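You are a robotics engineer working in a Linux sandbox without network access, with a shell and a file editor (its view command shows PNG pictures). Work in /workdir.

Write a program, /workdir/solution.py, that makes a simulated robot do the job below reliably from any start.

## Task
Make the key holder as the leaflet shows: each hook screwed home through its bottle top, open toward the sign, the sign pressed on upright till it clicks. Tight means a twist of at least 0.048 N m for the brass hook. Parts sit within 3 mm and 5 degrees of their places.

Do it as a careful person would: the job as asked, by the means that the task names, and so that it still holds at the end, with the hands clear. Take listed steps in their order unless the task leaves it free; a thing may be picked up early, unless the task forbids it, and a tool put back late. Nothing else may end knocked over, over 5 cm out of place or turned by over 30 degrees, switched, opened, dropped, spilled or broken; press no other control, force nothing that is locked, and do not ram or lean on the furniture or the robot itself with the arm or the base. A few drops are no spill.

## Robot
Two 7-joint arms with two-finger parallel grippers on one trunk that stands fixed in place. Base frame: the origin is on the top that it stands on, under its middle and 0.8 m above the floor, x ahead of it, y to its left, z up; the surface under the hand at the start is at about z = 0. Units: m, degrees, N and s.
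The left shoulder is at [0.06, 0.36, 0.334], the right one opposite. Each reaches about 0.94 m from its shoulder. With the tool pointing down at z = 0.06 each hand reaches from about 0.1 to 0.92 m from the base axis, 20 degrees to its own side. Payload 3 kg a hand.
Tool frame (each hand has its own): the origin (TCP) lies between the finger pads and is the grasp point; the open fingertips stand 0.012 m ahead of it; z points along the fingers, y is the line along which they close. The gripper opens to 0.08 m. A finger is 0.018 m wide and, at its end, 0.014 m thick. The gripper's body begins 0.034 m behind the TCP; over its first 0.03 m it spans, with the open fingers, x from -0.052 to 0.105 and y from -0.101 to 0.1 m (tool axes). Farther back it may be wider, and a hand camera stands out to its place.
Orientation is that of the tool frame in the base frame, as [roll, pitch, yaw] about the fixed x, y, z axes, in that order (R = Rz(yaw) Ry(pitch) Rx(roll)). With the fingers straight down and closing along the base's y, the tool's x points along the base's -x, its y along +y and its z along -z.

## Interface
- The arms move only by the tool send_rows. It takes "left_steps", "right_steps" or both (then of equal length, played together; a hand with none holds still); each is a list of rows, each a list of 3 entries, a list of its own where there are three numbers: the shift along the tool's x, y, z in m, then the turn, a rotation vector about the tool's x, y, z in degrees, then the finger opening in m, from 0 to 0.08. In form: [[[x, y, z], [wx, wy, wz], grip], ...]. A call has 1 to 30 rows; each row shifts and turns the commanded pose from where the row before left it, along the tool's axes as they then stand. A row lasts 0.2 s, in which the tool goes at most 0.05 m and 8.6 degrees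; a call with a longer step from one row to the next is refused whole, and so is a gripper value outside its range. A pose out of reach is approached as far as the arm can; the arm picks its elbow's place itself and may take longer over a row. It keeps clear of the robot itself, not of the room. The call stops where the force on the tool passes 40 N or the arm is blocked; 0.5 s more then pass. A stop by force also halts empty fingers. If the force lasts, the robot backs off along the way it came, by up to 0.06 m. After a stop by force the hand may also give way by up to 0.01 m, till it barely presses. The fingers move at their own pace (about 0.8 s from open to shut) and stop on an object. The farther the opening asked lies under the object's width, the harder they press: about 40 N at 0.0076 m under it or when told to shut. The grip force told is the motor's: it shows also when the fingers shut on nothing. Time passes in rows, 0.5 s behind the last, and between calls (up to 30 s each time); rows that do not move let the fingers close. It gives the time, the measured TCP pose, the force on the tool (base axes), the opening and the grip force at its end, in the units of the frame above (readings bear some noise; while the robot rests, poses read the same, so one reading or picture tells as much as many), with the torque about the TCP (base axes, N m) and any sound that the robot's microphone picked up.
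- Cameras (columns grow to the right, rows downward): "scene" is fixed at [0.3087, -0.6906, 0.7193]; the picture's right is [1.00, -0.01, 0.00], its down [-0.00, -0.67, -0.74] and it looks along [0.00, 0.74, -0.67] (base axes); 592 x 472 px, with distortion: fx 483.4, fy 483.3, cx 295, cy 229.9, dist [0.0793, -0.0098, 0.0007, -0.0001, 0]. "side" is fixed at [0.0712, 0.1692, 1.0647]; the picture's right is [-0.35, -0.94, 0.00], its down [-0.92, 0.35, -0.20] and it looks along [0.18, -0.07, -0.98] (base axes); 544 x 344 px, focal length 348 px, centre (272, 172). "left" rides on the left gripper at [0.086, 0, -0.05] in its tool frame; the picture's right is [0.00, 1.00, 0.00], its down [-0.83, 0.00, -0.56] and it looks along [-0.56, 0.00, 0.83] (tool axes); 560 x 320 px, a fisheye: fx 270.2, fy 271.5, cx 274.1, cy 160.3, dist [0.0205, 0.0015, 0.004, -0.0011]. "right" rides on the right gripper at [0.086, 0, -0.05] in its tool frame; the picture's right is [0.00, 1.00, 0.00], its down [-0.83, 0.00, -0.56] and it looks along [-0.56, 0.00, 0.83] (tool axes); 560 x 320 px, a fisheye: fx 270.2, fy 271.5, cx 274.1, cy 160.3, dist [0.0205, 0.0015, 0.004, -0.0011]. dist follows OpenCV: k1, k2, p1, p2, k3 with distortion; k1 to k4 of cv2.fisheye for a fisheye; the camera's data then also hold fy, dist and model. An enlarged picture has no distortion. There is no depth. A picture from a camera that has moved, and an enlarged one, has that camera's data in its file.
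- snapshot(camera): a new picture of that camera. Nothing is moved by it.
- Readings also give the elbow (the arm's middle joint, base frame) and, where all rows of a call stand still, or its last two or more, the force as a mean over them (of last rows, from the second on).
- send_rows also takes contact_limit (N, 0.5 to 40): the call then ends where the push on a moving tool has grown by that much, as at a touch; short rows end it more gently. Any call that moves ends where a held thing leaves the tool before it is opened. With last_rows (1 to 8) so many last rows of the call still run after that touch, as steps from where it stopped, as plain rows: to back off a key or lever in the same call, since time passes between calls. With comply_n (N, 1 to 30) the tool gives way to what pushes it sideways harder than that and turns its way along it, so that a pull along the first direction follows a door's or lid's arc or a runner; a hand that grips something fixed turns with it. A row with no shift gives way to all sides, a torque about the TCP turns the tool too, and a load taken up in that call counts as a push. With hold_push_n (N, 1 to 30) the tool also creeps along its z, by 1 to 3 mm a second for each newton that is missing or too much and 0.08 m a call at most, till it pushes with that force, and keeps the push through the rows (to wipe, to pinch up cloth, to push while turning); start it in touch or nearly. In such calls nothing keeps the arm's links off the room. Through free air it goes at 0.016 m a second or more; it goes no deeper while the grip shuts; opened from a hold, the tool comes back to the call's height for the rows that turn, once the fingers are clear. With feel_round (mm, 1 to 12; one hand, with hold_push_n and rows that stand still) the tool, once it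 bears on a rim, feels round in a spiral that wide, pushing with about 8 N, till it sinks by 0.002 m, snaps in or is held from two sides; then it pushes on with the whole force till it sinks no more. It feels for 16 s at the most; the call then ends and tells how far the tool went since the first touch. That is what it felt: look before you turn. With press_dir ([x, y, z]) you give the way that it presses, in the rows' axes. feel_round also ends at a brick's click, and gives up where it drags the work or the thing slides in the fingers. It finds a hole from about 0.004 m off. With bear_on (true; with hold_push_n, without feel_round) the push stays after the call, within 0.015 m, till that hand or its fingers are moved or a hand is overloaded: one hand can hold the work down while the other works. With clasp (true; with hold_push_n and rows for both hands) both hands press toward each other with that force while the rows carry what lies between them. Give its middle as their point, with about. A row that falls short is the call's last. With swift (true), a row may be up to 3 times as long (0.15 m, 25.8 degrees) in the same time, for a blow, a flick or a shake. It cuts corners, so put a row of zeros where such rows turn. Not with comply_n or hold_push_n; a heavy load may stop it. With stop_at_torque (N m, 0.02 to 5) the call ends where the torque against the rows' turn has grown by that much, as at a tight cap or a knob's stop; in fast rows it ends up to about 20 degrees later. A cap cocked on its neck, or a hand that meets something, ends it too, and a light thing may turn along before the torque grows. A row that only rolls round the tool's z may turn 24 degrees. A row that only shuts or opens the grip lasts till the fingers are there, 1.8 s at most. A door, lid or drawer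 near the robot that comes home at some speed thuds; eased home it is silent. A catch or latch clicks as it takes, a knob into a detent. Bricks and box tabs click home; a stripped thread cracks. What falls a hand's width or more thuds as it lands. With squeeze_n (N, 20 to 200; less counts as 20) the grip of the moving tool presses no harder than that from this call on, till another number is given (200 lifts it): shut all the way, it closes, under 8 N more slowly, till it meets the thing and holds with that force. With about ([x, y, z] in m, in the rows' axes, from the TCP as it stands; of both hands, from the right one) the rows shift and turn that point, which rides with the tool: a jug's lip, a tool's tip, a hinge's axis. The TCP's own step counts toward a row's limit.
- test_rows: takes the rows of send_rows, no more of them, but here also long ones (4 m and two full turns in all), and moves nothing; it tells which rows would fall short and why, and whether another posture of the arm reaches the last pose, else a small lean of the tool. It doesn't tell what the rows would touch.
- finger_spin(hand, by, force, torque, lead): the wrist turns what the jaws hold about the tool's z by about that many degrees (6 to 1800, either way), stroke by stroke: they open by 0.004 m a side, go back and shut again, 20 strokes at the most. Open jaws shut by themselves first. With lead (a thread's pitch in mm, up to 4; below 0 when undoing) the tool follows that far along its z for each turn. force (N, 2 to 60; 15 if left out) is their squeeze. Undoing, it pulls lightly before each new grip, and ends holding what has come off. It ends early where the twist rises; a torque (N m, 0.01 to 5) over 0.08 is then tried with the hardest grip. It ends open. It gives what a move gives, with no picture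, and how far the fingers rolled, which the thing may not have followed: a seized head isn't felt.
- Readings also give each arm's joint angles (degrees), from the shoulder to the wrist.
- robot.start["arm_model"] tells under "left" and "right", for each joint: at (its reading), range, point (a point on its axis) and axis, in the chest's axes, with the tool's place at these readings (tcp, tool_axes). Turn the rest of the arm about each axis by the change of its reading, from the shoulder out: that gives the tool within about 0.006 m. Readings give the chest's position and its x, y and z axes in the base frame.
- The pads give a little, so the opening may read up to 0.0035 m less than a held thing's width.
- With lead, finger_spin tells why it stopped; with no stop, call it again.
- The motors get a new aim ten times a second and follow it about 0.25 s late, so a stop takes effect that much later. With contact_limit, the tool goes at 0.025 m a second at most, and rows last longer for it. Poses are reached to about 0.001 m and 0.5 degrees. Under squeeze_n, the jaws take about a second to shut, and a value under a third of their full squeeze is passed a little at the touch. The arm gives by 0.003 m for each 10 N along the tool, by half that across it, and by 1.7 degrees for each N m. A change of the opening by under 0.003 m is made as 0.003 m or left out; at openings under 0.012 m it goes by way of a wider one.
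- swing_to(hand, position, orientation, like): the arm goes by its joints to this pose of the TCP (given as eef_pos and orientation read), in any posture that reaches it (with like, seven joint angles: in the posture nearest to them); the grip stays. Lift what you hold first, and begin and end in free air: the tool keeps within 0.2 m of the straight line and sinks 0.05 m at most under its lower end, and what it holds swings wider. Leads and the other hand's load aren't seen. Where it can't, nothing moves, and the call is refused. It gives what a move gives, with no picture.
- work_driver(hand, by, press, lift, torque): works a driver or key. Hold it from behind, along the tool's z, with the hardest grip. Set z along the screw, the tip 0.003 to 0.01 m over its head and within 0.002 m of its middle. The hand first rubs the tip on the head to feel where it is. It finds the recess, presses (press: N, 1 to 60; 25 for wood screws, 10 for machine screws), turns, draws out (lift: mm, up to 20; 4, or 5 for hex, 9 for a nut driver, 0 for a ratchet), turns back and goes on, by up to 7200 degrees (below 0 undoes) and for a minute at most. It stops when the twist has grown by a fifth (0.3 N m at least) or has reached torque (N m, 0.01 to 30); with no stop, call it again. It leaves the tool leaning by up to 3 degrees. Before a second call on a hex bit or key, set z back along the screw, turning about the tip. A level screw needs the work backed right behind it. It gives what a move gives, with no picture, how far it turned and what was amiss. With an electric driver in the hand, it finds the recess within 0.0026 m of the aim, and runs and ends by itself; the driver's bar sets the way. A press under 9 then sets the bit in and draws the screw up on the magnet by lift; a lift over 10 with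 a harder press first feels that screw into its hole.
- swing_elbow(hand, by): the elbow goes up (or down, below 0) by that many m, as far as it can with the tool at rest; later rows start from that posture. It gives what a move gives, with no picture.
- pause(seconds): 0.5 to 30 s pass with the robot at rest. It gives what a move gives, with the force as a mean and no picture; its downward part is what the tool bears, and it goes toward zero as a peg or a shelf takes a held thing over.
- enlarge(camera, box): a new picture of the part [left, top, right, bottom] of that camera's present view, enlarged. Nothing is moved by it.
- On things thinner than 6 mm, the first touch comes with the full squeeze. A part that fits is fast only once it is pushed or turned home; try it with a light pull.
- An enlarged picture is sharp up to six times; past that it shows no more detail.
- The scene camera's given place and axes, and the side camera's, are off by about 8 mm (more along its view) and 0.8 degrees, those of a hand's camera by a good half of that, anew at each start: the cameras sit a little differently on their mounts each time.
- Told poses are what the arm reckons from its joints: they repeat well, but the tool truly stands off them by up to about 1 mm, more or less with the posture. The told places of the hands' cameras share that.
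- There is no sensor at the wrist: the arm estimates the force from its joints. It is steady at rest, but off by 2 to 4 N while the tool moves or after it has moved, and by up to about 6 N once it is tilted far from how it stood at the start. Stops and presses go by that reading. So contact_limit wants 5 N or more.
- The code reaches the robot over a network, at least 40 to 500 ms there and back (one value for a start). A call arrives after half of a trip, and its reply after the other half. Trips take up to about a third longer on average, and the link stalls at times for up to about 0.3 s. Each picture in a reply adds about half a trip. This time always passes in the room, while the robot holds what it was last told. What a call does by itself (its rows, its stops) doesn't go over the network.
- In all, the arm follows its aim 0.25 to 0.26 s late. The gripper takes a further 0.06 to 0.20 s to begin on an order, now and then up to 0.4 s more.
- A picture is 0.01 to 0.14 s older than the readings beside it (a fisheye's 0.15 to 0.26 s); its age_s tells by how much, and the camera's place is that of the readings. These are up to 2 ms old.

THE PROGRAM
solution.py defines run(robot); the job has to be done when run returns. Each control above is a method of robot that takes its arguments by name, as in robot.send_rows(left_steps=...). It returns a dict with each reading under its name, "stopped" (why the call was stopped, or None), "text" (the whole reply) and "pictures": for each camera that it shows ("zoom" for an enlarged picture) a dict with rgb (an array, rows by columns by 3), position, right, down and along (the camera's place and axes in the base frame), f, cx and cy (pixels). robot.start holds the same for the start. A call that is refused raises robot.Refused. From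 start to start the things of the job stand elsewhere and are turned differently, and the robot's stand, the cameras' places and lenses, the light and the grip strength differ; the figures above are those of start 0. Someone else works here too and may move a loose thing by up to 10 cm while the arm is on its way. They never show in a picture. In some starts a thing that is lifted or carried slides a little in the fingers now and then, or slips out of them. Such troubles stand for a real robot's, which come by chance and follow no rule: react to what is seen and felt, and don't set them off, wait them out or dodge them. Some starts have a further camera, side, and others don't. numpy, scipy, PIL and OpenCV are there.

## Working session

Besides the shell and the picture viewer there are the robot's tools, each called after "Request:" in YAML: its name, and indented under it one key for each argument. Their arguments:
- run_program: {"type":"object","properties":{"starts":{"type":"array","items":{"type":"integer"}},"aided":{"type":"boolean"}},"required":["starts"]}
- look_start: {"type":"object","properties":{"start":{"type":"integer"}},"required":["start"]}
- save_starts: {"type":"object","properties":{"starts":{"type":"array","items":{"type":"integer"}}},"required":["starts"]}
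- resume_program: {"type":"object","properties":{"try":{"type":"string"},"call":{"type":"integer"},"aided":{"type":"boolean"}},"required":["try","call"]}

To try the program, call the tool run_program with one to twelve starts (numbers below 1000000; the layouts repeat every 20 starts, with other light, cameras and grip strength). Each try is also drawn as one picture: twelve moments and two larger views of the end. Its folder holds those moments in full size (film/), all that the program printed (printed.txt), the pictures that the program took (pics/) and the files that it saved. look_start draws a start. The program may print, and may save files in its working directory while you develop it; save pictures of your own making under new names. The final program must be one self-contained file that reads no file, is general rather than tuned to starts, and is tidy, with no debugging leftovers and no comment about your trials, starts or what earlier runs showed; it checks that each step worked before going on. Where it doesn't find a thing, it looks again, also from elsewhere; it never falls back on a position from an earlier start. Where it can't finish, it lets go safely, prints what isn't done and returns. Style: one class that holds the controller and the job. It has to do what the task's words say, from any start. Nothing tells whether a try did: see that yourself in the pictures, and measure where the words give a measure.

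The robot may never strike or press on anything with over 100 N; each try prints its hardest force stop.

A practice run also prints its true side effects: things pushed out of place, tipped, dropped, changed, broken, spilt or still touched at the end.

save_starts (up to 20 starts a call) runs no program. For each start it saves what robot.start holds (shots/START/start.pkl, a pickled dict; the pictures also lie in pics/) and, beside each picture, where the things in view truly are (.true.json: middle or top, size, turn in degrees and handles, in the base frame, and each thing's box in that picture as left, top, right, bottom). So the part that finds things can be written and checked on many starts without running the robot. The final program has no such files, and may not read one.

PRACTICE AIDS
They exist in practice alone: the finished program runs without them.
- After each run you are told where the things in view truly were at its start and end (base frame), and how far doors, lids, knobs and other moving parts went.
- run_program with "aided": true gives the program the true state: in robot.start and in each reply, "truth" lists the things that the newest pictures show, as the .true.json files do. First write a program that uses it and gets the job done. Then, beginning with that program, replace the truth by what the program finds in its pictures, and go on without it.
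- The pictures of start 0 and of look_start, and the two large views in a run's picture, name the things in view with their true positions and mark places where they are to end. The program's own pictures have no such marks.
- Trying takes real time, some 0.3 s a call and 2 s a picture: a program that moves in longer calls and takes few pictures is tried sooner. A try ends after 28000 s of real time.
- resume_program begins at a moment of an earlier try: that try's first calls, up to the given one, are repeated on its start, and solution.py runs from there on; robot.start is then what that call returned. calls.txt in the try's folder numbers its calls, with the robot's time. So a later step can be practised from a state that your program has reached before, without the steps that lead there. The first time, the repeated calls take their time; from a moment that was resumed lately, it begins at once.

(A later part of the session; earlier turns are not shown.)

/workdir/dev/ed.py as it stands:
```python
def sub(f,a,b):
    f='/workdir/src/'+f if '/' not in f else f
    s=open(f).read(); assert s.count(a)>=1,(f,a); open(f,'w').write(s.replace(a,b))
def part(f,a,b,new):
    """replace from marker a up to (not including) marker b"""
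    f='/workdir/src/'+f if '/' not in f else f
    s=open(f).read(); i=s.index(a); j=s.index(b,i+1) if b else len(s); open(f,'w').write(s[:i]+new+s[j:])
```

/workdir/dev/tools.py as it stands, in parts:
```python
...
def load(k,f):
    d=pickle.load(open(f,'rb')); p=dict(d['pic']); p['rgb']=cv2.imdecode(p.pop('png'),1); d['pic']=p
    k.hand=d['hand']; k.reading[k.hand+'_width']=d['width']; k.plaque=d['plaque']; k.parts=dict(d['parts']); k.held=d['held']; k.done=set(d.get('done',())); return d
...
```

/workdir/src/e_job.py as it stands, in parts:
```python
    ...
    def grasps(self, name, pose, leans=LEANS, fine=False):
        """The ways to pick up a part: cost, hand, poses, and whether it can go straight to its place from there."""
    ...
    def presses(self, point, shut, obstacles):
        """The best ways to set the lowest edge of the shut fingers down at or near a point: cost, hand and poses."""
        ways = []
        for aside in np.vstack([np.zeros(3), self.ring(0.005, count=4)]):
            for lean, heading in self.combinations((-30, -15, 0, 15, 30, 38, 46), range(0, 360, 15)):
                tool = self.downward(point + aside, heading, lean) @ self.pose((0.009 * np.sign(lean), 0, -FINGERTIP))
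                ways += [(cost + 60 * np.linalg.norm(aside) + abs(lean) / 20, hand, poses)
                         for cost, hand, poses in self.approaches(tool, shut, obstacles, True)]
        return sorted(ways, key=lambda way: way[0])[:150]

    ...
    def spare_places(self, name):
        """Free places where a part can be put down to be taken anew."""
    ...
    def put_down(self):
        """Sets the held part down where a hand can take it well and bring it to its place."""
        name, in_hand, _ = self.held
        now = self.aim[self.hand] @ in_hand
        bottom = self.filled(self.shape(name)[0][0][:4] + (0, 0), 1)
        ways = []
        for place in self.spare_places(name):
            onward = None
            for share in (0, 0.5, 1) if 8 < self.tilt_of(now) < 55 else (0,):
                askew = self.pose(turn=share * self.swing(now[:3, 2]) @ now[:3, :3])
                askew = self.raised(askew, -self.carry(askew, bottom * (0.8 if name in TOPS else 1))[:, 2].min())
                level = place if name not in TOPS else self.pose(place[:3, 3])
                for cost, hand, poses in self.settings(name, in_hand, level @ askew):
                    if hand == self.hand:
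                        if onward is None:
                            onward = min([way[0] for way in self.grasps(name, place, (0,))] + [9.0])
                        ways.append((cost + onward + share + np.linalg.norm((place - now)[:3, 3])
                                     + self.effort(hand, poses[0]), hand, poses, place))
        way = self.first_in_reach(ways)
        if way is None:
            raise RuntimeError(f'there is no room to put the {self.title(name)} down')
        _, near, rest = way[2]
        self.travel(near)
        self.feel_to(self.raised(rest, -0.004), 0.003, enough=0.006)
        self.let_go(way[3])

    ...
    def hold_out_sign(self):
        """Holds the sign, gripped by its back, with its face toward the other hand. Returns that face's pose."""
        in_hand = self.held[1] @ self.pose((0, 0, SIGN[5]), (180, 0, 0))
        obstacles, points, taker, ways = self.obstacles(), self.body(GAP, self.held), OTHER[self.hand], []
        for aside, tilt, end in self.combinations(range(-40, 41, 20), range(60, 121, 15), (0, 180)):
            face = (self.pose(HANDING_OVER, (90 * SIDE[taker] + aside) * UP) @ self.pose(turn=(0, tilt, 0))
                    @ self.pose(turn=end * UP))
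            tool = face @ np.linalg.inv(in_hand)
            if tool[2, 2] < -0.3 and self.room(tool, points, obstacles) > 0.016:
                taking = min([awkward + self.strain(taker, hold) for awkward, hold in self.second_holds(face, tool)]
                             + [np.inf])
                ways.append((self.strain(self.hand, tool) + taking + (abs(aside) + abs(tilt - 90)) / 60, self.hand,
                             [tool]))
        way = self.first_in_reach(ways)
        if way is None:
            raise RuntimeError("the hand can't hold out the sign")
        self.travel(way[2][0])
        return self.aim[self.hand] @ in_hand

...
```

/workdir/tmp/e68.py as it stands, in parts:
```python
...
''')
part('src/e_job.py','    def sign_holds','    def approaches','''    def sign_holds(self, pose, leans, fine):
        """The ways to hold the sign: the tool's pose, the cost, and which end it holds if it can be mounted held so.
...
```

View /workdir/runs/068_start317/film.png

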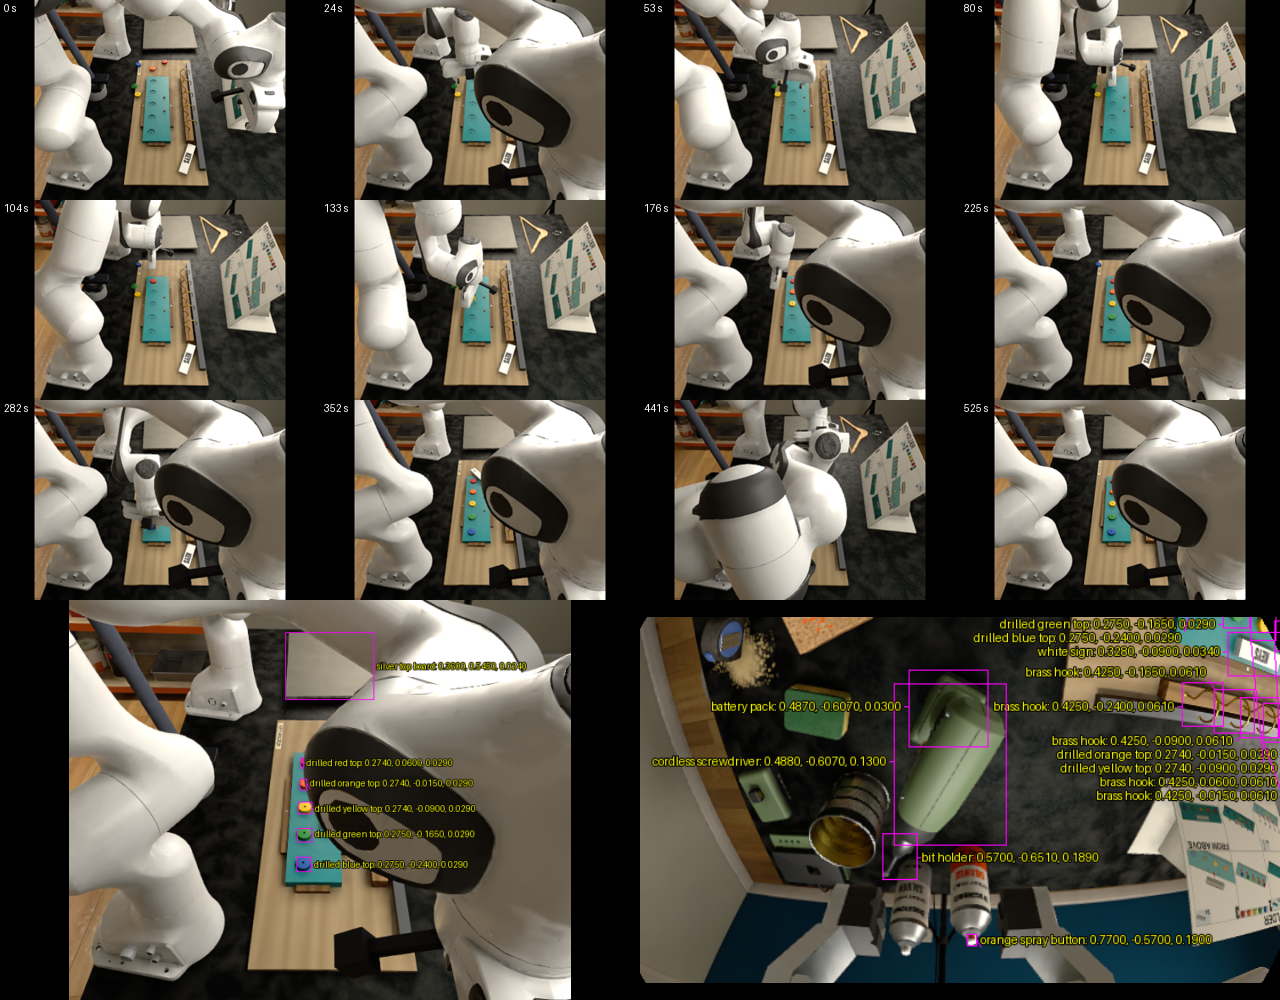

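```bash
cd /workdir; cat > tmp/e69.py <<'E'
import sys; sys.path.insert(0,'dev')
from ed import sub, part
sub('src/e_job.py','range(60, 121, 15), (0, 180)):','range(66, 115, 6), (0, 180)):')
sub('src/e_job.py','''        ways = []
        for place in self.spare_places(name):''','''        leans, ways = (30,) if name == 'sign' and self.face_down else (0,), []
        for place in self.spare_places(name):''')
sub('src/e_job.py','self.grasps(name, place, (0,))]','self.grasps(name, place, leans)]')
E
python3 tmp/e69.py; python3 - <<'E'
import sys; sys.path.insert(0,'dev')
from tools import *
for f in ('runs/036_start72/d303_wide.pkl','runs/062_start211/d044_sign.pkl'):
    d=pickle.load(open(f,'rb')); print(f,[ (t['centre'],t['tilt']) for t in d.get('truth') or [] if 'sign' in t['name']], None if 'sign' not in d['parts'] else d['parts']['sign'][:3,3])
E
grep -n "sign" runs/062_start211/log.txt | cut -c1-160 | head -12; grep -n "sign" runs/036_start72/log.txt | cut -c1-160 | tail -8
python3 dev/tools.py "VERBOSE=0; HOOKS=[]
def SCRIPT(k):
    k.attempt(k.survey); k.survey=lambda: True; k.done|=set(TOPS)
    def flip():
        k.come_to('sign'); k.face_down=True
        way=k.first_in_reach(k.grasps('sign',k.parts['sign'])); k.travel(way[2][0],0.06); k.pick_up('sign',*way[2])
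        orig=k.fit_sign; k.fit_sign=lambda p,g,s: orig(p,g,s,back=True)
        try: k.turn_sign()
        finally: del k.fit_sign
        k.put_down(); del k.parts['sign']; return True
    print('laid face down:',any(k.attempt(flip) for _ in range(3))); k.log('######## TEST'); k.run()"
```

```text
runs/036_start72/d303_wide.pkl [([0.3, -0.349, 0.013], 23)] [ 2.17873741e-01 -4.61392548e-01  1.46200832e-04]
runs/062_start211/d044_sign.pkl [] [ 0.1949 -0.1367  0.009 ]
9:[27]   noticed sign [207.9 -83.5  15.6] tilt 0.0 yaw 89.8
72:[299] == mount_sign sign call 165
74:[312]  #40 sign  [209.3 -84.   15.2] tilt 0.6 yaw -89.0 share 0.96
77:[312]  slide free sign
81:[353]  #42 sign  [207.8 -89.   15.9] tilt 0.7 yaw -89.2 share 0.94
84:[353]  slide free sign
87:[392]  #44 sign  NONE truth None share -1.00
88:[392]  search sign
89:[396]   noticed sign [ 198.2 -117.1   15.4] tilt 0.0 yaw 90.0
91:[403]  #47 sign  [ 200.8 -116.7   15.9] tilt 0.4 yaw -89.2 share 0.95
95:[420]  picked sign left tilt 15 lean 15 heading 91 w 0.0294
99:[432] == mount_sign sign call 209
7:[23]   noticed sign [ 297.6 -354.3    6.3] tilt 0.0 yaw 0.1 err [-2.4 -5.3 -6.7] ttilt 23 tyaw -179.0
465:[1481]   noticed sign [ 217.9 -461.4    7.1] tilt 0.0 yaw 72.1 err [ -82.1 -112.4   -5.9] ttilt 23 tyaw -179.0
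474:[1501]   noticed sign [ 298.7 -356.     7.1] tilt 0.0 yaw 0.1 err [-1.3 -7.  -5.9] ttilt 23 tyaw -179.0
```

Request:
run_program:
  starts: [156,171,172,170,168,179,178,174,160,163]
  aided: true

```text
start 156: the program ran to its end; ended at 280 s after 149 calls; force stops 0; side effects: none; picture: runs/069_start156/film.png
truly, at the start (base frame, m): drilled red top middle [0.434, 0.368, 0.012], turned -177.0 degrees; drilled orange top middle [0.187, 0.043, 0.015], turned 81.0 degrees; drilled yellow top middle [0.202, 0.1, 0.015], turned 160.0 degrees; drilled green top middle [0.196, 0.365, 0.013], turned -147.0 degrees; drilled blue top middle [0.261, 0.316, 0.015], turned 46.0 degrees; brass hook middle [0.425, 0.16, 0.061], turned -90.0 degrees; brass hook middle [0.425, 0.085, 0.061], turned -90.0 degrees; brass hook middle [0.425, 0.01, 0.061], turned -90.0 degrees; brass hook middle [0.425, -0.065, 0.061], turned -90.0 degrees; brass hook middle [0.425, -0.14, 0.061], turned -90.0 degrees; white sign middle [0.323, -0.292, 0.016], turned -151.0 degrees; key holder leaflet middle [0.688, 0.096, 0.133], turned -75.0 degrees; orange spray button middle [0.77, -0.47, 0.19], slid to -0.0 (shut 0.0, open 0.003); wooden hanger middle [0.668, 0.649, 0.006], turned -88.0 degrees; cordless screwdriver middle [0.488, -0.507, 0.13], turned -28.0 degrees; direction switch middle [0.483, -0.509, 0.16], slid to 0.0 (shut 0.0, open 0.008)
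truly, at the end (base frame, m): drilled red top middle [0.434, 0.368, 0.012], turned -177.0 degrees; drilled orange top middle [0.187, 0.043, 0.015], turned 81.0 degrees; drilled yellow top middle [0.202, 0.1, 0.015], turned 160.0 degrees; drilled green top middle [0.196, 0.365, 0.013], turned -147.0 degrees; drilled blue top middle [0.261, 0.316, 0.015], turned 46.0 degrees; brass hook middle [0.425, 0.16, 0.061], turned -90.0 degrees; brass hook middle [0.425, 0.085, 0.061], turned -90.0 degrees; brass hook middle [0.425, 0.01, 0.061], turned -90.0 degrees; brass hook middle [0.425, -0.065, 0.061], turned -90.0 degrees; brass hook middle [0.425, -0.14, 0.061], turned -90.0 degrees; white sign middle [0.327, 0.01, 0.034], turned -90.0 degrees; bit holder middle [0.57, -0.551, 0.189], turned to 0.0 degrees (shut 0.0, open 360.0); direction switch middle [0.483, -0.509, 0.16], slid to 0.0 (shut 0.0, open 0.008); cordless screwdriver middle [0.488, -0.507, 0.13], turned -28.0 degrees; silver top board middle [0.36, 0.645, 0.024], turned -89.0 degrees; battery pack middle [0.487, -0.507, 0.03], turned -28.0 degrees
truly, parts that move: orange spray button slides from 0 (shut) to 3 (open) mm: -0 at the start, -0 to -0 on the way, -0 at the end; direction switch slides from 0 (shut) to 8 (open) mm: 0 at the start, 0 to 0 on the way, 0 at the end; bit holder turns from 0 (shut) to 360 (open) degrees: 0 at the start, 0 to 0 on the way, 0 at the end; screwdriver trigger slides from 0 (shut) to 8 (open) mm: -0 at the start, -0 to -0 on the way, -0 at the end
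laid face down: True
[162] TROUBLE RuntimeError("the hand can't hold out the sign")
The key holder is made.

start 171: the program ran to its end; ended at 465 s after 289 calls; force stops 0; side effects: none; picture: runs/069_start171/film.png
truly, at the start (base frame, m): drilled red top middle [0.308, 0.219, 0.015], turned -88.0 degrees; drilled orange top middle [0.397, 0.212, 0.015], turned -74.0 degrees; drilled yellow top middle [0.284, 0.319, 0.011], turned -94.0 degrees; drilled green top middle [0.462, 0.276, 0.015], turned -148.0 degrees; drilled blue top middle [0.339, 0.27, 0.015], turned -134.0 degrees; brass hook middle [0.425, 0.11, 0.061], turned -90.0 degrees; brass hook middle [0.425, 0.035, 0.061], turned -90.0 degrees; brass hook middle [0.425, -0.04, 0.061], turned -90.0 degrees; brass hook middle [0.425, -0.115, 0.061], turned -90.0 degrees; brass hook middle [0.425, -0.19, 0.061], turned -90.0 degrees; white sign middle [0.209, -0.084, 0.016], turned -89.0 degrees; key holder leaflet middle [0.651, 0.139, 0.133], turned -98.0 degrees; silver top board middle [0.36, 0.595, 0.024], turned -88.0 degrees; key holder board middle [0.33, -0.04, 0.017], turned -90.0 degrees; wooden hanger middle [0.668, 0.599, 0.006], turned -88.0 degrees; teal plaque middle [0.295, -0.04, 0.022], turned -90.0 degrees
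truly, at the end (base frame, m): drilled red top middle [0.308, 0.219, 0.015], turned -88.0 degrees; drilled orange top middle [0.397, 0.212, 0.015], turned -74.0 degrees; drilled yellow top middle [0.284, 0.319, 0.011], turned -94.0 degrees; drilled green top middle [0.462, 0.276, 0.015], turned -148.0 degrees; drilled blue top middle [0.339, 0.27, 0.015], turned -134.0 degrees; brass hook middle [0.425, 0.11, 0.061], turned -90.0 degrees; brass hook middle [0.425, 0.035, 0.061], turned -90.0 degrees; brass hook middle [0.425, -0.04, 0.061], turned -90.0 degrees; brass hook middle [0.425, -0.115, 0.061], turned -90.0 degrees; brass hook middle [0.425, -0.19, 0.061], turned -90.0 degrees; white sign middle [0.356, -0.315, 0.016], turned 0.0 degrees; direction switch middle [0.483, -0.559, 0.16], slid to 0.0 (shut 0.0, open 0.008); bit holder middle [0.57, -0.601, 0.189], turned to 0.0 degrees (shut 0.0, open 360.0); cordless screwdriver middle [0.488, -0.557, 0.13], turned -28.0 degrees; screwdriver trigger middle [0.498, -0.562, 0.14], slid to -0.0 (shut 0.0, open 0.008); silver top board middle [0.36, 0.595, 0.024], turned -88.0 degrees
truly, parts that move: direction switch slides from 0 (shut) to 8 (open) mm: 0 at the start, 0 to 0 on the way, 0 at the end; screwdriver trigger slides from 0 (shut) to 8 (open) mm: -0 at the start, -0 to -0 on the way, -0 at the end; bit holder turns from 0 (shut) to 360 (open) degrees: 0 at the start, 0 to 0 on the way, 0 at the end
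[92]   MOVED sign [ 0.209 -0.084  0.016] [ 0.196 -0.13   0.016] 0
[112] TROUBLE RuntimeError("the hand can't hold out the sign")
laid face down: True
[248] TROUBLE RuntimeError("the hand can't hold out the sign")
[266] TROUBLE RuntimeError("the hand can't hold out the sign")
[285] TROUBLE RuntimeError("the hand can't hold out the sign")
[304] TROUBLE RuntimeError("the hand can't hold out the sign")
Not done: the sign is not in place; the red hook is not in place; the orange hook is not in place; the yellow hook is not in place; the green hook is not in place; the blue hook is not in place.

start 172: the program ran to its end; ended at 301 s after 158 calls; force stops 0; side effects: none; picture: runs/069_start172/film.png
truly, at the start (base frame, m): drilled red top middle [0.178, 0.154, 0.012], turned 173.0 degrees; drilled orange top middle [0.18, 0.317, 0.013], turned 6.0 degrees; drilled yellow top middle [0.424, 0.321, 0.015], turned 55.0 degrees; drilled green top middle [0.398, 0.243, 0.015], turned 60.0 degrees; drilled blue top middle [0.241, 0.33, 0.015], turned 132.0 degrees; brass hook middle [0.425, 0.16, 0.061], turned -90.0 degrees; brass hook middle [0.425, 0.085, 0.061], turned -90.0 degrees; brass hook middle [0.425, 0.01, 0.061], turned -90.0 degrees; brass hook middle [0.425, -0.065, 0.061], turned -90.0 degrees; brass hook middle [0.425, -0.14, 0.061], turned -90.0 degrees; white sign middle [0.3, -0.349, 0.013], turned -179.0 degrees; key holder leaflet middle [0.614, 0.116, 0.133], turned -90.0 degrees; key holder board middle [0.33, 0.01, 0.017], turned -90.0 degrees; teal plaque middle [0.295, 0.01, 0.022], turned -90.0 degrees; wooden hanger middle [0.668, 0.649, 0.006], turned -88.0 degrees; orange spray button middle [0.77, -0.47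, 0.19], slid to -0.0 (shut 0.0, open 0.003)
truly, at the end (base frame, m): drilled red top middle [0.178, 0.154, 0.012], turned 173.0 degrees; drilled orange top middle [0.18, 0.317, 0.013], turned 6.0 degrees; drilled yellow top middle [0.424, 0.321, 0.015], turned 55.0 degrees; drilled green top middle [0.398, 0.243, 0.015], turned 60.0 degrees; drilled blue top middle [0.241, 0.33, 0.015], turned 132.0 degrees; brass hook middle [0.425, 0.16, 0.061], turned -90.0 degrees; brass hook middle [0.425, 0.085, 0.061], turned -90.0 degrees; brass hook middle [0.425, 0.01, 0.061], turned -90.0 degrees; brass hook middle [0.425, -0.065, 0.061], turned -90.0 degrees; brass hook middle [0.425, -0.14, 0.061], turned -90.0 degrees; white sign middle [0.327, 0.01, 0.034], turned -90.0 degrees; bit holder middle [0.57, -0.551, 0.189], turned to 0.0 degrees (shut 0.0, open 360.0); direction switch middle [0.483, -0.509, 0.16], slid to 0.0 (shut 0.0, open 0.008); cordless screwdriver middle [0.488, -0.507, 0.13], turned -28.0 degrees; silver top board middle [0.36, 0.645, 0.024], turned -89.0 degrees; battery pack middle [0.487, -0.507, 0.03], turned -28.0 degrees
truly, parts that move: orange spray button slides from 0 (shut) to 3 (open) mm: -0 at the start, -0 to -0 on the way, -0 at the end; screwdriver trigger slides from 0 (shut) to 8 (open) mm: -0 at the start, -0 to -0 on the way, -0 at the end; direction switch slides from 0 (shut) to 8 (open) mm: 0 at the start, 0 to 0 on the way, 0 at the end; bit holder turns from 0 (shut) to 360 (open) degrees: 0 at the start, 0 to 0 on the way, 0 at the end
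[93] TROUBLE RuntimeError("the hand can't hold out the sign")
laid face down: True
The key holder is made.

start 170: the program ran to its end; ended at 238 s after 129 calls; force stops 0; side effects: none; picture: runs/069_start170/film.png
truly, at the start (base frame, m): drilled red top middle [0.341, 0.252, 0.015], turned -13.0 degrees; drilled orange top middle [0.178, 0.269, 0.012], turned -21.0 degrees; drilled yellow top middle [0.291, 0.347, 0.015], turned 123.0 degrees; drilled green top middle [0.207, 0.326, 0.015], turned 36.0 degrees; drilled blue top middle [0.48, 0.345, 0.013], turned -145.0 degrees; brass hook middle [0.425, 0.16, 0.061], turned -90.0 degrees; brass hook middle [0.425, 0.085, 0.061], turned -90.0 degrees; brass hook middle [0.425, 0.01, 0.061], turned -90.0 degrees; brass hook middle [0.425, -0.065, 0.061], turned -90.0 degrees; brass hook middle [0.425, -0.14, 0.061], turned -90.0 degrees; white sign middle [0.257, -0.33, 0.016], turned 22.0 degrees; key holder leaflet middle [0.691, 0.184, 0.133], turned -80.0 degrees; key holder board middle [0.33, 0.01, 0.017], turned -90.0 degrees; teal plaque middle [0.295, 0.01, 0.022], turned -90.0 degrees; silver top board middle [0.36, 0.645, 0.024], turned -89.0 degrees; wooden hanger middle [0.668, 0.649, 0.006], turned -88.0 degrees
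truly, at the end (base frame, m): drilled red top middle [0.341, 0.252, 0.015], turned -13.0 degrees; drilled orange top middle [0.178, 0.269, 0.012], turned -21.0 degrees; drilled yellow top middle [0.291, 0.347, 0.015], turned 123.0 degrees; drilled green top middle [0.207, 0.326, 0.015], turned 36.0 degrees; drilled blue top middle [0.48, 0.345, 0.013], turned -145.0 degrees; brass hook middle [0.425, 0.16, 0.061], turned -90.0 degrees; brass hook middle [0.425, 0.085, 0.061], turned -90.0 degrees; brass hook middle [0.425, 0.01, 0.061], turned -90.0 degrees; brass hook middle [0.425, -0.065, 0.061], turned -90.0 degrees; brass hook middle [0.425, -0.14, 0.061], turned -90.0 degrees; white sign middle [0.327, 0.01, 0.034], turned -90.0 degrees; bit holder middle [0.57, -0.551, 0.189], turned to 0.0 degrees (shut 0.0, open 360.0); direction switch middle [0.483, -0.509, 0.16], slid to 0.0 (shut 0.0, open 0.008); cordless screwdriver middle [0.488, -0.507, 0.13], turned -28.0 degrees; screwdriver trigger middle [0.498, -0.512, 0.14], slid to -0.0 (shut 0.0, open 0.008); silver top board middle [0.36, 0.645, 0.024], turned -89.0 degrees
truly, parts that move: direction switch slides from 0 (shut) to 8 (open) mm: 0 at the start, 0 to 0 on the way, 0 at the end; screwdriver trigger slides from 0 (shut) to 8 (open) mm: -0 at the start, -0 to -0 on the way, -0 at the end; bit holder turns from 0 (shut) to 360 (open) degrees: 0 at the start, 0 to 0 on the way, 0 at the end
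laid face down: True
The key holder is made.

start 168: the program ran to its end; ended at 285 s after 165 calls; force stops 0; side effects: none; picture: runs/069_start168/film.png
truly, at the start (base frame, m): drilled red top middle [0.386, 0.192, 0.015], turned 47.0 degrees; drilled orange top middle [0.379, 0.107, 0.015], turned -7.0 degrees; drilled yellow top middle [0.189, 0.252, 0.015], turned 41.0 degrees; drilled green top middle [0.215, 0.158, 0.015], turned 168.0 degrees; drilled blue top middle [0.326, 0.254, 0.015], turned -11.0 degrees; brass hook middle [0.425, 0.06, 0.061], turned -90.0 degrees; brass hook middle [0.425, -0.015, 0.061], turned -90.0 degrees; brass hook middle [0.425, -0.09, 0.061], turned -90.0 degrees; brass hook middle [0.425, -0.165, 0.061], turned -90.0 degrees; brass hook middle [0.425, -0.24, 0.061], turned -90.0 degrees; white sign middle [0.3, -0.405, 0.016], turned 76.0 degrees; key holder leaflet middle [0.688, 0.014, 0.133], turned -98.0 degrees; wooden hanger middle [0.668, 0.549, 0.006], turned -88.0 degrees; orange spray button middle [0.77, -0.57, 0.19], slid to -0.0 (shut 0.0, open 0.003); cordless screwdriver middle [0.488, -0.607, 0.13], turned -28.0 degrees; direction switch middle [0.483, -0.609, 0.16], slid to 0.0 (shut 0.0, open 0.008)
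truly, at the end (base frame, m): drilled red top middle [0.386, 0.192, 0.015], turned 47.0 degrees; drilled orange top middle [0.379, 0.107, 0.015], turned -7.0 degrees; drilled yellow top middle [0.189, 0.252, 0.015], turned 40.0 degrees; drilled green top middle [0.215, 0.158, 0.015], turned 168.0 degrees; drilled blue top middle [0.326, 0.254, 0.015], turned -11.0 degrees; brass hook middle [0.425, 0.06, 0.061], turned -90.0 degrees; brass hook middle [0.425, -0.015, 0.061], turned -90.0 degrees; brass hook middle [0.425, -0.09, 0.061], turned -90.0 degrees; brass hook middle [0.425, -0.165, 0.061], turned -90.0 degrees; brass hook middle [0.425, -0.24, 0.061], turned -90.0 degrees; white sign middle [0.327, -0.09, 0.034], turned -90.0 degrees; direction switch middle [0.483, -0.609, 0.16], slid to 0.0 (shut 0.0, open 0.008); cordless screwdriver middle [0.488, -0.607, 0.13], turned -28.0 degrees; bit holder middle [0.57, -0.651, 0.189], turned to 0.0 degrees (shut 0.0, open 360.0); battery pack middle [0.487, -0.607, 0.03], turned -28.0 degrees; silver top board middle [0.36, 0.545, 0.024], turned -88.0 degrees
truly, parts that move: orange spray button slides from 0 (shut) to 3 (open) mm: -0 at the start, -0 to -0 on the way, -0 at the end; direction switch slides from 0 (shut) to 8 (open) mm: 0 at the start, 0 to 0 on the way, 0 at the end; screwdriver trigger slides from 0 (shut) to 8 (open) mm: -0 at the start, -0 to -0 on the way, -0 at the end; bit holder turns from 0 (shut) to 360 (open) degrees: 0 at the start, 0 to 0 on the way, 0 at the end
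laid face down: True
[146] TROUBLE RuntimeError("the hand can't hold out the sign")
[148] TROUBLE RuntimeError('the sign left the fingers')
[169] TROUBLE RuntimeError("the hand can't hold out the sign")
The key holder is made.

start 179: the program ran to its end; ended at 217 s after 117 calls; force stops 0; side effects: none; picture: runs/069_start179/film.png
truly, at the start (base frame, m): drilled red top middle [0.41, 0.415, 0.013], turned -41.0 degrees; drilled orange top middle [0.199, 0.183, 0.015], turned 46.0 degrees; drilled yellow top middle [0.201, 0.298, 0.015], turned -39.0 degrees; drilled green top middle [0.259, 0.415, 0.013], turned 8.0 degrees; drilled blue top middle [0.357, 0.418, 0.012], turned 87.0 degrees; brass hook middle [0.425, 0.21, 0.061], turned -90.0 degrees; brass hook middle [0.425, 0.135, 0.061], turned -90.0 degrees; brass hook middle [0.425, 0.06, 0.061], turned -90.0 degrees; brass hook middle [0.425, -0.015, 0.061], turned -90.0 degrees; brass hook middle [0.425, -0.09, 0.061], turned -90.0 degrees; white sign middle [0.253, -0.192, 0.016], turned 149.0 degrees; key holder leaflet middle [0.694, 0.189, 0.133], turned -88.0 degrees; key holder board middle [0.33, 0.06, 0.017], turned -90.0 degrees; silver top board middle [0.36, 0.695, 0.024], turned -88.0 degrees; teal plaque middle [0.295, 0.06, 0.022], turned -90.0 degrees
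truly, at the end (base frame, m): drilled red top middle [0.41, 0.415, 0.013], turned -41.0 degrees; drilled orange top middle [0.199, 0.183, 0.015], turned 46.0 degrees; drilled yellow top middle [0.201, 0.298, 0.015], turned -39.0 degrees; drilled green top middle [0.259, 0.415, 0.013], turned 9.0 degrees; drilled blue top middle [0.357, 0.418, 0.012], turned 87.0 degrees; brass hook middle [0.425, 0.21, 0.061], turned -90.0 degrees; brass hook middle [0.425, 0.135, 0.061], turned -90.0 degrees; brass hook middle [0.425, 0.06, 0.061], turned -90.0 degrees; brass hook middle [0.425, -0.015, 0.061], turned -90.0 degrees; brass hook middle [0.425, -0.09, 0.061], turned -90.0 degrees; white sign middle [0.327, 0.06, 0.034], turned -90.0 degrees; bit holder middle [0.57, -0.501, 0.189], turned to 0.0 degrees (shut 0.0, open 360.0); direction switch middle [0.483, -0.459, 0.16], slid to 0.0 (shut 0.0, open 0.008); cordless screwdriver middle [0.488, -0.457, 0.13], turned -28.0 degrees; screwdriver trigger middle [0.498, -0.462, 0.14], slid to -0.0 (shut 0.0, open 0.008); sponge middle [0.475, -0.65, 0.016]
truly, parts that move: bit holder turns from 0 (shut) to 360 (open) degrees: 0 at the start, 0 to 0 on the way, 0 at the end; screwdriver trigger slides from 0 (shut) to 8 (open) mm: -0 at the start, -0 to -0 on the way, -0 at the end; direction switch slides from 0 (shut) to 8 (open) mm: 0 at the start, 0 to 0 on the way, 0 at the end
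[90] TROUBLE RuntimeError("the hand can't hold out the sign")
[117] TROUBLE RuntimeError("the hand can't hold out the sign")
[146] TROUBLE RuntimeError("the hand can't hold out the sign")
laid face down: False
The key holder is made.

start 178: the program ran to its end; ended at 433 s after 193 calls; force stops 0; side effects: none; picture: runs/069_start178/film.png
truly, at the start (base frame, m): drilled red top middle [0.445, 0.391, 0.015], turned -171.0 degrees; drilled orange top middle [0.193, 0.386, 0.015], turned -62.0 degrees; drilled yellow top middle [0.413, 0.315, 0.015], turned -90.0 degrees; drilled green top middle [0.332, 0.356, 0.015], turned 98.0 degrees; drilled blue top middle [0.18, 0.194, 0.013], turned 151.0 degrees; brass hook middle [0.425, 0.21, 0.061], turned -90.0 degrees; brass hook middle [0.425, 0.135, 0.061], turned -90.0 degrees; brass hook middle [0.425, 0.06, 0.061], turned -90.0 degrees; brass hook middle [0.425, -0.015, 0.061], turned -90.0 degrees; brass hook middle [0.425, -0.09, 0.061], turned -90.0 degrees; white sign middle [0.323, -0.186, 0.016], turned 165.0 degrees; key holder leaflet middle [0.71, 0.142, 0.133], turned -71.0 degrees; silver top board middle [0.36, 0.695, 0.024], turned -88.0 degrees; key holder board middle [0.33, 0.06, 0.017], turned -90.0 degrees; orange spray button middle [0.77, -0.42, 0.19], slid to -0.0 (shut 0.0, open 0.003); teal plaque middle [0.295, 0.06, 0.022], turned -90.0 degrees
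truly, at the end (base frame, m): drilled red top middle [0.445, 0.391, 0.015], turned -171.0 degrees; drilled orange top middle [0.193, 0.386, 0.015], turned -62.0 degrees; drilled yellow top middle [0.413, 0.315, 0.015], turned -90.0 degrees; drilled green top middle [0.332, 0.356, 0.015], turned 98.0 degrees; drilled blue top middle [0.18, 0.194, 0.013], turned 151.0 degrees; brass hook middle [0.425, 0.21, 0.061], turned -90.0 degrees; brass hook middle [0.425, 0.135, 0.061], turned -90.0 degrees; brass hook middle [0.425, 0.06, 0.061], turned -90.0 degrees; brass hook middle [0.425, -0.015, 0.061], turned -90.0 degrees; brass hook middle [0.425, -0.09, 0.061], turned -90.0 degrees; white sign middle [0.327, 0.061, 0.034], turned -90.0 degrees; bit holder middle [0.57, -0.501, 0.189], turned to 0.0 degrees (shut 0.0, open 360.0); direction switch middle [0.483, -0.459, 0.16], slid to 0.0 (shut 0.0, open 0.008); cordless screwdriver middle [0.488, -0.457, 0.13], turned -28.0 degrees; screwdriver trigger middle [0.498, -0.462, 0.14], slid to -0.0 (shut 0.0, open 0.008); sponge middle [0.475, -0.65, 0.016]
truly, parts that move: orange spray button slides from 0 (shut) to 3 (open) mm: -0 at the start, -0 to -0 on the way, -0 at the end; screwdriver trigger slides from 0 (shut) to 8 (open) mm: -0 at the start, -0 to -0 on the way, -0 at the end; direction switch slides from 0 (shut) to 8 (open) mm: 0 at the start, 0 to 0 on the way, 0 at the end; bit holder turns from 0 (shut) to 360 (open) degrees: 0 at the start, 0 to 0 on the way, 0 at the end
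[94] TROUBLE RuntimeError("the hand can't hold out the sign")
[137] TROUBLE RuntimeError("the hand can't hold out the sign")
laid face down: True
[275] TROUBLE RuntimeError("the hand can't hold out the sign")
The key holder is made.

start 174: the program ran to its end; ended at 331 s after 175 calls; force stops 0; side effects: none; picture: runs/069_start174/film.png
truly, at the start (base frame, m): drilled red top middle [0.314, 0.247, 0.015], turned 92.0 degrees; drilled orange top middle [0.366, 0.261, 0.015], turned 14.0 degrees; drilled yellow top middle [0.219, 0.26, 0.015], turned -45.0 degrees; drilled green top middle [0.191, 0.034, 0.015], turned 48.0 degrees; drilled blue top middle [0.384, 0.367, 0.012], turned 80.0 degrees; brass hook middle [0.425, 0.16, 0.061], turned -90.0 degrees; brass hook middle [0.425, 0.085, 0.061], turned -90.0 degrees; brass hook middle [0.425, 0.01, 0.061], turned -90.0 degrees; brass hook middle [0.425, -0.065, 0.061], turned -90.0 degrees; brass hook middle [0.425, -0.14, 0.061], turned -90.0 degrees; white sign middle [0.398, -0.322, 0.016], turned 69.0 degrees; key holder leaflet middle [0.694, 0.173, 0.133], turned -73.0 degrees; orange spray button middle [0.77, -0.47, 0.19], slid to -0.0 (shut 0.0, open 0.003); wooden hanger middle [0.668, 0.649, 0.006], turned -88.0 degrees
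truly, at the end (base frame, m): drilled red top middle [0.314, 0.247, 0.015], turned 92.0 degrees; drilled orange top middle [0.366, 0.261, 0.015], turned 14.0 degrees; drilled yellow top middle [0.219, 0.26, 0.015], turned -45.0 degrees; drilled green top middle [0.191, 0.034, 0.015], turned 48.0 degrees; drilled blue top middle [0.384, 0.367, 0.012], turned 80.0 degrees; brass hook middle [0.425, 0.16, 0.061], turned -90.0 degrees; brass hook middle [0.425, 0.085, 0.061], turned -90.0 degrees; brass hook middle [0.425, 0.01, 0.061], turned -90.0 degrees; brass hook middle [0.425, -0.065, 0.061], turned -90.0 degrees; brass hook middle [0.425, -0.14, 0.061], turned -90.0 degrees; white sign middle [0.327, 0.01, 0.034], turned -90.0 degrees; bit holder middle [0.57, -0.551, 0.189], turned to 0.0 degrees (shut 0.0, open 360.0); direction switch middle [0.483, -0.509, 0.16], slid to 0.0 (shut 0.0, open 0.008); cordless screwdriver middle [0.488, -0.507, 0.13], turned -28.0 degrees; screwdriver trigger middle [0.498, -0.512, 0.14], slid to -0.0 (shut 0.0, open 0.008); silver top board middle [0.36, 0.645, 0.024], turned -88.0 degrees
truly, parts that move: orange spray button slides from 0 (shut) to 3 (open) mm: -0 at the start, -0 to -0 on the way, -0 at the end; bit holder turns from 0 (shut) to 360 (open) degrees: 0 at the start, 0 to 0 on the way, 0 at the end; direction switch slides from 0 (shut) to 8 (open) mm: 0 at the start, 0 to 0 on the way, 0 at the end; screwdriver trigger slides from 0 (shut) to 8 (open) mm: -0 at the start, -0 to -0 on the way, -0 at the end
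[125] TROUBLE RuntimeError('a pose was out of reach')
[155] TROUBLE RuntimeError("the hand can't hold out the sign")
[190] TROUBLE RuntimeError("the sign's face doesn't show in the other hand")
laid face down: False
The key holder is made.

start 160: the program ran to its end; ended at 202 s after 120 calls; force stops 0; side effects: none; picture: runs/069_start160/film.png
truly, at the start (base frame, m): drilled red top middle [0.417, 0.331, 0.015], turned 70.0 degrees; drilled orange top middle [0.335, 0.367, 0.012], turned -54.0 degrees; drilled yellow top middle [0.199, 0.3, 0.015], turned -75.0 degrees; drilled green top middle [0.202, 0.217, 0.015], turned 52.0 degrees; drilled blue top middle [0.329, 0.286, 0.015], turned 120.0 degrees; brass hook middle [0.425, 0.16, 0.061], turned -90.0 degrees; brass hook middle [0.425, 0.085, 0.061], turned -90.0 degrees; brass hook middle [0.425, 0.01, 0.061], turned -90.0 degrees; brass hook middle [0.425, -0.065, 0.061], turned -90.0 degrees; brass hook middle [0.425, -0.14, 0.061], turned -90.0 degrees; white sign middle [0.27, -0.3, 0.016], turned -152.0 degrees; key holder leaflet middle [0.661, 0.158, 0.133], turned -78.0 degrees; wooden hanger middle [0.668, 0.649, 0.006], turned -88.0 degrees; silver top board middle [0.36, 0.645, 0.024], turned -89.0 degrees; orange spray button middle [0.77, -0.47, 0.19], slid to -0.0 (shut 0.0, open 0.003); key holder board middle [0.33, 0.01, 0.017], turned -90.0 degrees
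truly, at the end (base frame, m): drilled red top middle [0.417, 0.331, 0.015], turned 70.0 degrees; drilled orange top middle [0.335, 0.367, 0.012], turned -53.0 degrees; drilled yellow top middle [0.199, 0.3, 0.015], turned -75.0 degrees; drilled green top middle [0.202, 0.217, 0.015], turned 52.0 degrees; drilled blue top middle [0.329, 0.286, 0.015], turned 120.0 degrees; brass hook middle [0.425, 0.16, 0.061], turned -90.0 degrees; brass hook middle [0.425, 0.085, 0.061], turned -90.0 degrees; brass hook middle [0.425, 0.01, 0.061], turned -90.0 degrees; brass hook middle [0.425, -0.065, 0.061], turned -90.0 degrees; brass hook middle [0.425, -0.14, 0.061], turned -90.0 degrees; white sign middle [0.327, 0.01, 0.034], turned -90.0 degrees; bit holder middle [0.57, -0.551, 0.189], turned to 0.0 degrees (shut 0.0, open 360.0); direction switch middle [0.483, -0.509, 0.16], slid to 0.0 (shut 0.0, open 0.008); cordless screwdriver middle [0.488, -0.507, 0.13], turned -28.0 degrees; screwdriver trigger middle [0.498, -0.512, 0.14], slid to -0.0 (shut 0.0, open 0.008); silver top board middle [0.36, 0.645, 0.024], turned -89.0 degrees
truly, parts that move: orange spray button slides from 0 (shut) to 3 (open) mm: -0 at the start, -0 to -0 on the way, -0 at the end; bit holder turns from 0 (shut) to 360 (open) degrees: 0 at the start, 0 to 0 on the way, 0 at the end; screwdriver trigger slides from 0 (shut) to 8 (open) mm: -0 at the start, -0 to -0 on the way, -0 at the end; direction switch slides from 0 (shut) to 8 (open) mm: 0 at the start, 0 to 0 on the way, 0 at the end
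[83] TROUBLE RuntimeError("the hand can't hold out the sign")
[130] TROUBLE RuntimeError("the hand can't hold out the sign")
[151] TROUBLE RuntimeError("the hand can't hold out the sign")
laid face down: False
The key holder is made.

start 163: the program ran to its end; ended at 179 s after 114 calls; force stops 0; side effects: none; picture: runs/069_start163/film.png
truly, at the start (base frame, m): drilled red top middle [0.302, 0.266, 0.012], turned -35.0 degrees; drilled orange top middle [0.187, -0.034, 0.015], turned -23.0 degrees; drilled yellow top middle [0.201, 0.029, 0.015], turned 44.0 degrees; drilled green top middle [0.37, 0.142, 0.015], turned 95.0 degrees; drilled blue top middle [0.179, 0.213, 0.012], turned 37.0 degrees; brass hook middle [0.425, 0.06, 0.061], turned -90.0 degrees; brass hook middle [0.425, -0.015, 0.061], turned -90.0 degrees; brass hook middle [0.425, -0.09, 0.061], turned -90.0 degrees; brass hook middle [0.425, -0.165, 0.061], turned -90.0 degrees; brass hook middle [0.425, -0.24, 0.061], turned -90.0 degrees; white sign middle [0.398, -0.364, 0.016], turned -125.0 degrees; key holder leaflet middle [0.648, 0.057, 0.133], turned -94.0 degrees; key holder board middle [0.33, -0.09, 0.017], turned -90.0 degrees; teal plaque middle [0.295, -0.09, 0.022], turned -90.0 degrees; cordless screwdriver middle [0.488, -0.607, 0.13], turned -28.0 degrees; screwdriver trigger middle [0.498, -0.612, 0.14], slid to -0.0 (shut 0.0, open 0.008)
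truly, at the end (base frame, m): drilled red top middle [0.302, 0.266, 0.012], turned -35.0 degrees; drilled orange top middle [0.187, -0.034, 0.015], turned -23.0 degrees; drilled yellow top middle [0.201, 0.029, 0.015], turned 44.0 degrees; drilled green top middle [0.37, 0.142, 0.015], turned 95.0 degrees; drilled blue top middle [0.179, 0.213, 0.012], turned 37.0 degrees; brass hook middle [0.425, 0.06, 0.061], turned -90.0 degrees; brass hook middle [0.425, -0.015, 0.061], turned -90.0 degrees; brass hook middle [0.425, -0.09, 0.061], turned -90.0 degrees; brass hook middle [0.425, -0.165, 0.061], turned -90.0 degrees; brass hook middle [0.425, -0.24, 0.061], turned -90.0 degrees; white sign middle [0.327, -0.09, 0.034], turned -90.0 degrees; cordless screwdriver middle [0.488, -0.607, 0.13], turned -28.0 degrees; bit holder middle [0.57, -0.651, 0.189], turned to 0.0 degrees (shut 0.0, open 360.0); battery pack middle [0.487, -0.607, 0.03], turned -28.0 degrees; silver top board middle [0.36, 0.545, 0.024], turned -89.0 degrees; orange spray button middle [0.77, -0.57, 0.19], slid to -0.0 (shut 0.0, open 0.003)
truly, parts that move: screwdriver trigger slides from 0 (shut) to 8 (open) mm: -0 at the start, -0 to -0 on the way, -0 at the end; bit holder turns from 0 (shut) to 360 (open) degrees: 0 at the start, 0 to 0 on the way, 0 at the end; direction switch slides from 0 (shut) to 8 (open) mm: 0 at the start, 0 to 0 on the way, 0 at the end; orange spray button slides from 0 (shut) to 3 (open) mm: -0 at the start, -0 to -0 on the way, -0 at the end
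[75] TROUBLE RuntimeError("the hand can't hold out the sign")
[101] TROUBLE RuntimeError("the hand can't hold out the sign")
[122] TROUBLE RuntimeError("the hand can't hold out the sign")
laid face down: False
The key holder is made.
```

```bash
cd /workdir; for s in 156 171 172 168 179 178 174 160 163 170; do echo "== $s"; grep -E "picked|refused|TROUBLE|TEST|#[0-9]+ sign .*tilt (8|9|7)[0-9]" runs/069_start$s/log.txt | cut -c1-170 | head -16; done
```

```text
== 156
[82]   refused 1 of 84 ['l [ 0.29  -0.309  0.026] t0 [ 0.63 99.84]'] 
[99]  picked sign right tilt 15 lean 15 heading -151 w 0.0293
[108]  #7 sign {'back': True}  [379.3   7.  258.8] tilt 84.4 yaw -90.8 err [-0.7  1.  -1.2] ttilt 84 tyaw -90.0 share 0.80
[143] ######## TEST
[162]  picked sign left tilt 1 lean 0 heading 180 w 0.0293
[162]   refused 0 of 19 [] FAILED
[162] TROUBLE RuntimeError("the hand can't hold out the sign")
[186]  picked sign left tilt 30 lean 30 heading -180 w 0.029
[195]  #15 sign   [381.2  -7.2 258.2] tilt 89.8 yaw 51.2 err [ 0.2 -0.2 -0.8] ttilt 90 tyaw -105.0 share 0.88
[239]  picked sign right tilt 0 lean 0 heading -30 w 0.0293
== 171
[49]   refused 0 of 0 [] FAILED
[56]   refused 0 of 0 [] FAILED
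[56]   refused 0 of 0 [] FAILED
[112]  picked sign left tilt 1 lean 0 heading 91 w 0.0293
[112]   refused 0 of 20 [] FAILED
[112] TROUBLE RuntimeError("the hand can't hold out the sign")
[143]   refused 3 of 78 ['l [ 0.245 -0.334  0.027] t1 [  0.64 105.45]', 'l [ 0.245 -0.334  0.029] t1 [  0.64 105.45]'] 
[183]  picked sign right tilt 29 lean 30 heading -150 w 0.0293
[191]  #15 sign {'back': True}  [381.    6.9 258.8] tilt 88.3 yaw -114.0 err [ 1.  -1.1 -0.2] ttilt 89 tyaw -132.0 share 0.76
[218] ######## TEST
[248]  picked sign left tilt 1 lean 0 heading 180 w 0.0291
[248]   refused 0 of 19 [] FAILED
[248] TROUBLE RuntimeError("the hand can't hold out the sign")
[266]  picked sign left tilt 0 lean 0 heading 180 w 0.0291
[266]   refused 0 of 19 [] FAILED
[266] TROUBLE RuntimeError("the hand can't hold out the sign")
== 172
[59]   refused 0 of 0 [] FAILED
[72]   refused 1 of 22 ['l [ 0.261 -0.355  0.024] t7 [ 0.68 75.77]'] 
[93]  picked sign left tilt 7 lean 16 heading -179 w 0.0294
[93]   refused 0 of 10 [] FAILED
[93] TROUBLE RuntimeError("the hand can't hold out the sign")
[140]  picked sign left tilt 30 lean 30 heading 180 w 0.0294
[152]  #11 sign {'back': True}  [379.3  -6.3 259.3] tilt 89.3 yaw 145.8 err [-0.7 -0.3 -0.7] ttilt 90 tyaw 152.0 share 0.92
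[178] ######## TEST
[197]  picked sign right tilt 15 lean 15 heading -120 w 0.0291
[204]  #16 sign   [381.    5.4 260.4] tilt 83.5 yaw -83.5 err [0.  0.4 0.4] ttilt 97 tyaw -83.0 share 0.92
[262]  picked sign left tilt 1 lean 0 heading 179 w 0.0294
== 168
[88]  picked sign right tilt 30 lean 30 heading -104 w 0.0293
[96]  #5 sign {'back': True}  [381.7   7.9 256.7] tilt 89.6 yaw 62.5 err [ 0.7  0.9 -0.3] ttilt 90 tyaw 4.0 share 0.78
[120] ######## TEST
[146]  picked sign right tilt 0 lean 0 heading -60 w 0.0234
[146]   refused 0 of 20 [] FAILED
[146] TROUBLE RuntimeError("the hand can't hold out the sign")
[148] TROUBLE RuntimeError('the sign left the fingers')
[169]  picked sign right tilt 0 lean 0 heading -61 w 0.0294
[169]   refused 0 of 20 [] FAILED
[169] TROUBLE RuntimeError("the hand can't hold out the sign")
[197]  picked sign left tilt 30 lean 30 heading 120 w 0.029
[205]  #17 sign   [379.6  -6.9 260.1] tilt 90.0 yaw 179.3 err [-0.4  0.1  0.1] ttilt 90 tyaw -165.0 share 0.87
[219]   refused 1 of 16 ['r [0.298 0.227 0.025] t30 [  0.49 347.68]'] 
[247]  picked sign right tilt 1 lean 1 heading -30 w 0.0293
== 179
[90]  picked sign left tilt 0 lean 0 heading -31 w 0.0293
[90]   refused 0 of 19 [] FAILED
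[90] TROUBLE RuntimeError("the hand can't hold out the sign")
[117]  picked sign left tilt 0 lean 0 heading -30 w 0.0293
[117]   refused 0 of 20 [] FAILED
[117] TROUBLE RuntimeError("the hand can't hold out the sign")
[146]  picked sign left tilt 1 lean 0 heading -30 w 0.0293
[146]   refused 0 of 19 [] FAILED
[146] TROUBLE RuntimeError("the hand can't hold out the sign")
[146] ######## TEST
[170]  picked sign left tilt 0 lean 0 heading -30 w 0.0293
== 178
[94]  picked sign right tilt 0 lean 0 heading 165 w 0.0292
[94]   refused 0 of 20 [] FAILED
[94] TROUBLE RuntimeError("the hand can't hold out the sign")
[137]  picked sign right tilt 0 lean 0 heading 150 w 0.0292
[137]   refused 0 of 20 [] FAILED
[137] TROUBLE RuntimeError("the hand can't hold out the sign")
[166]  picked sign right tilt 30 lean 30 heading 150 w 0.0292
[177]  #11 sign {'back': True}  [379.9   7.7 259.2] tilt 88.4 yaw 90.6 err [-0.1  0.7  0.2] ttilt 90 tyaw -169.0 share 0.77
[216] ######## TEST
[231]   refused 0 of 0 [] FAILED
[275]  picked sign left tilt 1 lean 0 heading -180 w 0.0292
[275]   refused 0 of 20 [] FAILED
[275] TROUBLE RuntimeError("the hand can't hold out the sign")
[311]  picked sign right tilt 30 lean 30 heading -180 w 0.0289
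[321]  #23 sign   [378.9   6.4 260.2] tilt 89.9 yaw -101.6 err [-0.1 -0.6  0.2] ttilt 91 tyaw 73.0 share 0.81
[383]  picked sign right tilt 0 lean 0 heading -150 w 0.0292
== 174
[93]  picked sign right tilt 30 lean 30 heading -111 w 0.0294
[102]  #7 sign {'back': True}  [382.1   7.7 259.4] tilt 89.9 yaw 34.2 err [ 0.1  1.7 -0.6] ttilt 90 tyaw -24.0 share 0.92
[125] TROUBLE RuntimeError('a pose was out of reach')
[155]  picked sign left tilt 1 lean 0 heading -60 w 0.0291
[155]   refused 0 of 20 [] FAILED
[155] TROUBLE RuntimeError("the hand can't hold out the sign")
[180]  picked sign left tilt 30 lean 30 heading -60 w 0.0294
[190] TROUBLE RuntimeError("the sign's face doesn't show in the other hand")
[190] ######## TEST
[221]  picked sign left tilt 29 lean 30 heading -180 w 0.0291
[233]  #18 sign   [380.8  -8.1 258.5] tilt 87.7 yaw 74.6 err [-0.2 -0.1  0.5] ttilt 87 tyaw 80.0 share 0.93
[289]  picked sign left tilt 0 lean 0 heading 150 w 0.0294
== 160
[83]  picked sign left tilt 0 lean 0 heading 28 w 0.0294
[83]   refused 0 of 20 [] FAILED
[83] TROUBLE RuntimeError("the hand can't hold out the sign")
[130]  picked sign left tilt 0 lean 0 heading 29 w 0.0293
[130]   refused 0 of 20 [] FAILED
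[130] TROUBLE RuntimeError("the hand can't hold out the sign")
[151]  picked sign left tilt 0 lean 0 heading 29 w 0.0294
[151]   refused 0 of 20 [] FAILED
[151] TROUBLE RuntimeError("the hand can't hold out the sign")
[151] ######## TEST
[170]  picked sign left tilt 0 lean 0 heading 29 w 0.0293
== 163
[75]  picked sign right tilt 0 lean 0 heading -125 w 0.0292
[75]   refused 0 of 20 [] FAILED
[75] TROUBLE RuntimeError("the hand can't hold out the sign")
[101]  picked sign right tilt 0 lean 0 heading -60 w 0.0292
[101]   refused 0 of 19 [] FAILED
[101] TROUBLE RuntimeError("the hand can't hold out the sign")
[122]  picked sign right tilt 1 lean 0 heading -59 w 0.0292
[122]   refused 0 of 20 [] FAILED
[122] TROUBLE RuntimeError("the hand can't hold out the sign")
[122] ######## TEST
[143]  picked sign right tilt 1 lean 0 heading -62 w 0.0294
== 170
[76]  picked sign left tilt 31 lean 30 heading -159 w 0.0293
[89]  #5 sign {'back': True}  [379.8  -5.9 258. ] tilt 88.8 yaw 65.2 err [-0.2 -0.9 -1. ] ttilt 91 tyaw 57.0 share 0.92
[120] ######## TEST
[139]  picked sign right tilt 15 lean 15 heading 150 w 0.0289
[148]  #10 sign   [380.3   6.1 258.9] tilt 84.0 yaw 90.3 err [-0.7  0.1 -0.1] ttilt 96 tyaw 86.0 share 0.82
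[202]  picked sign left tilt 0 lean 0 heading 31 w 0.0293
```

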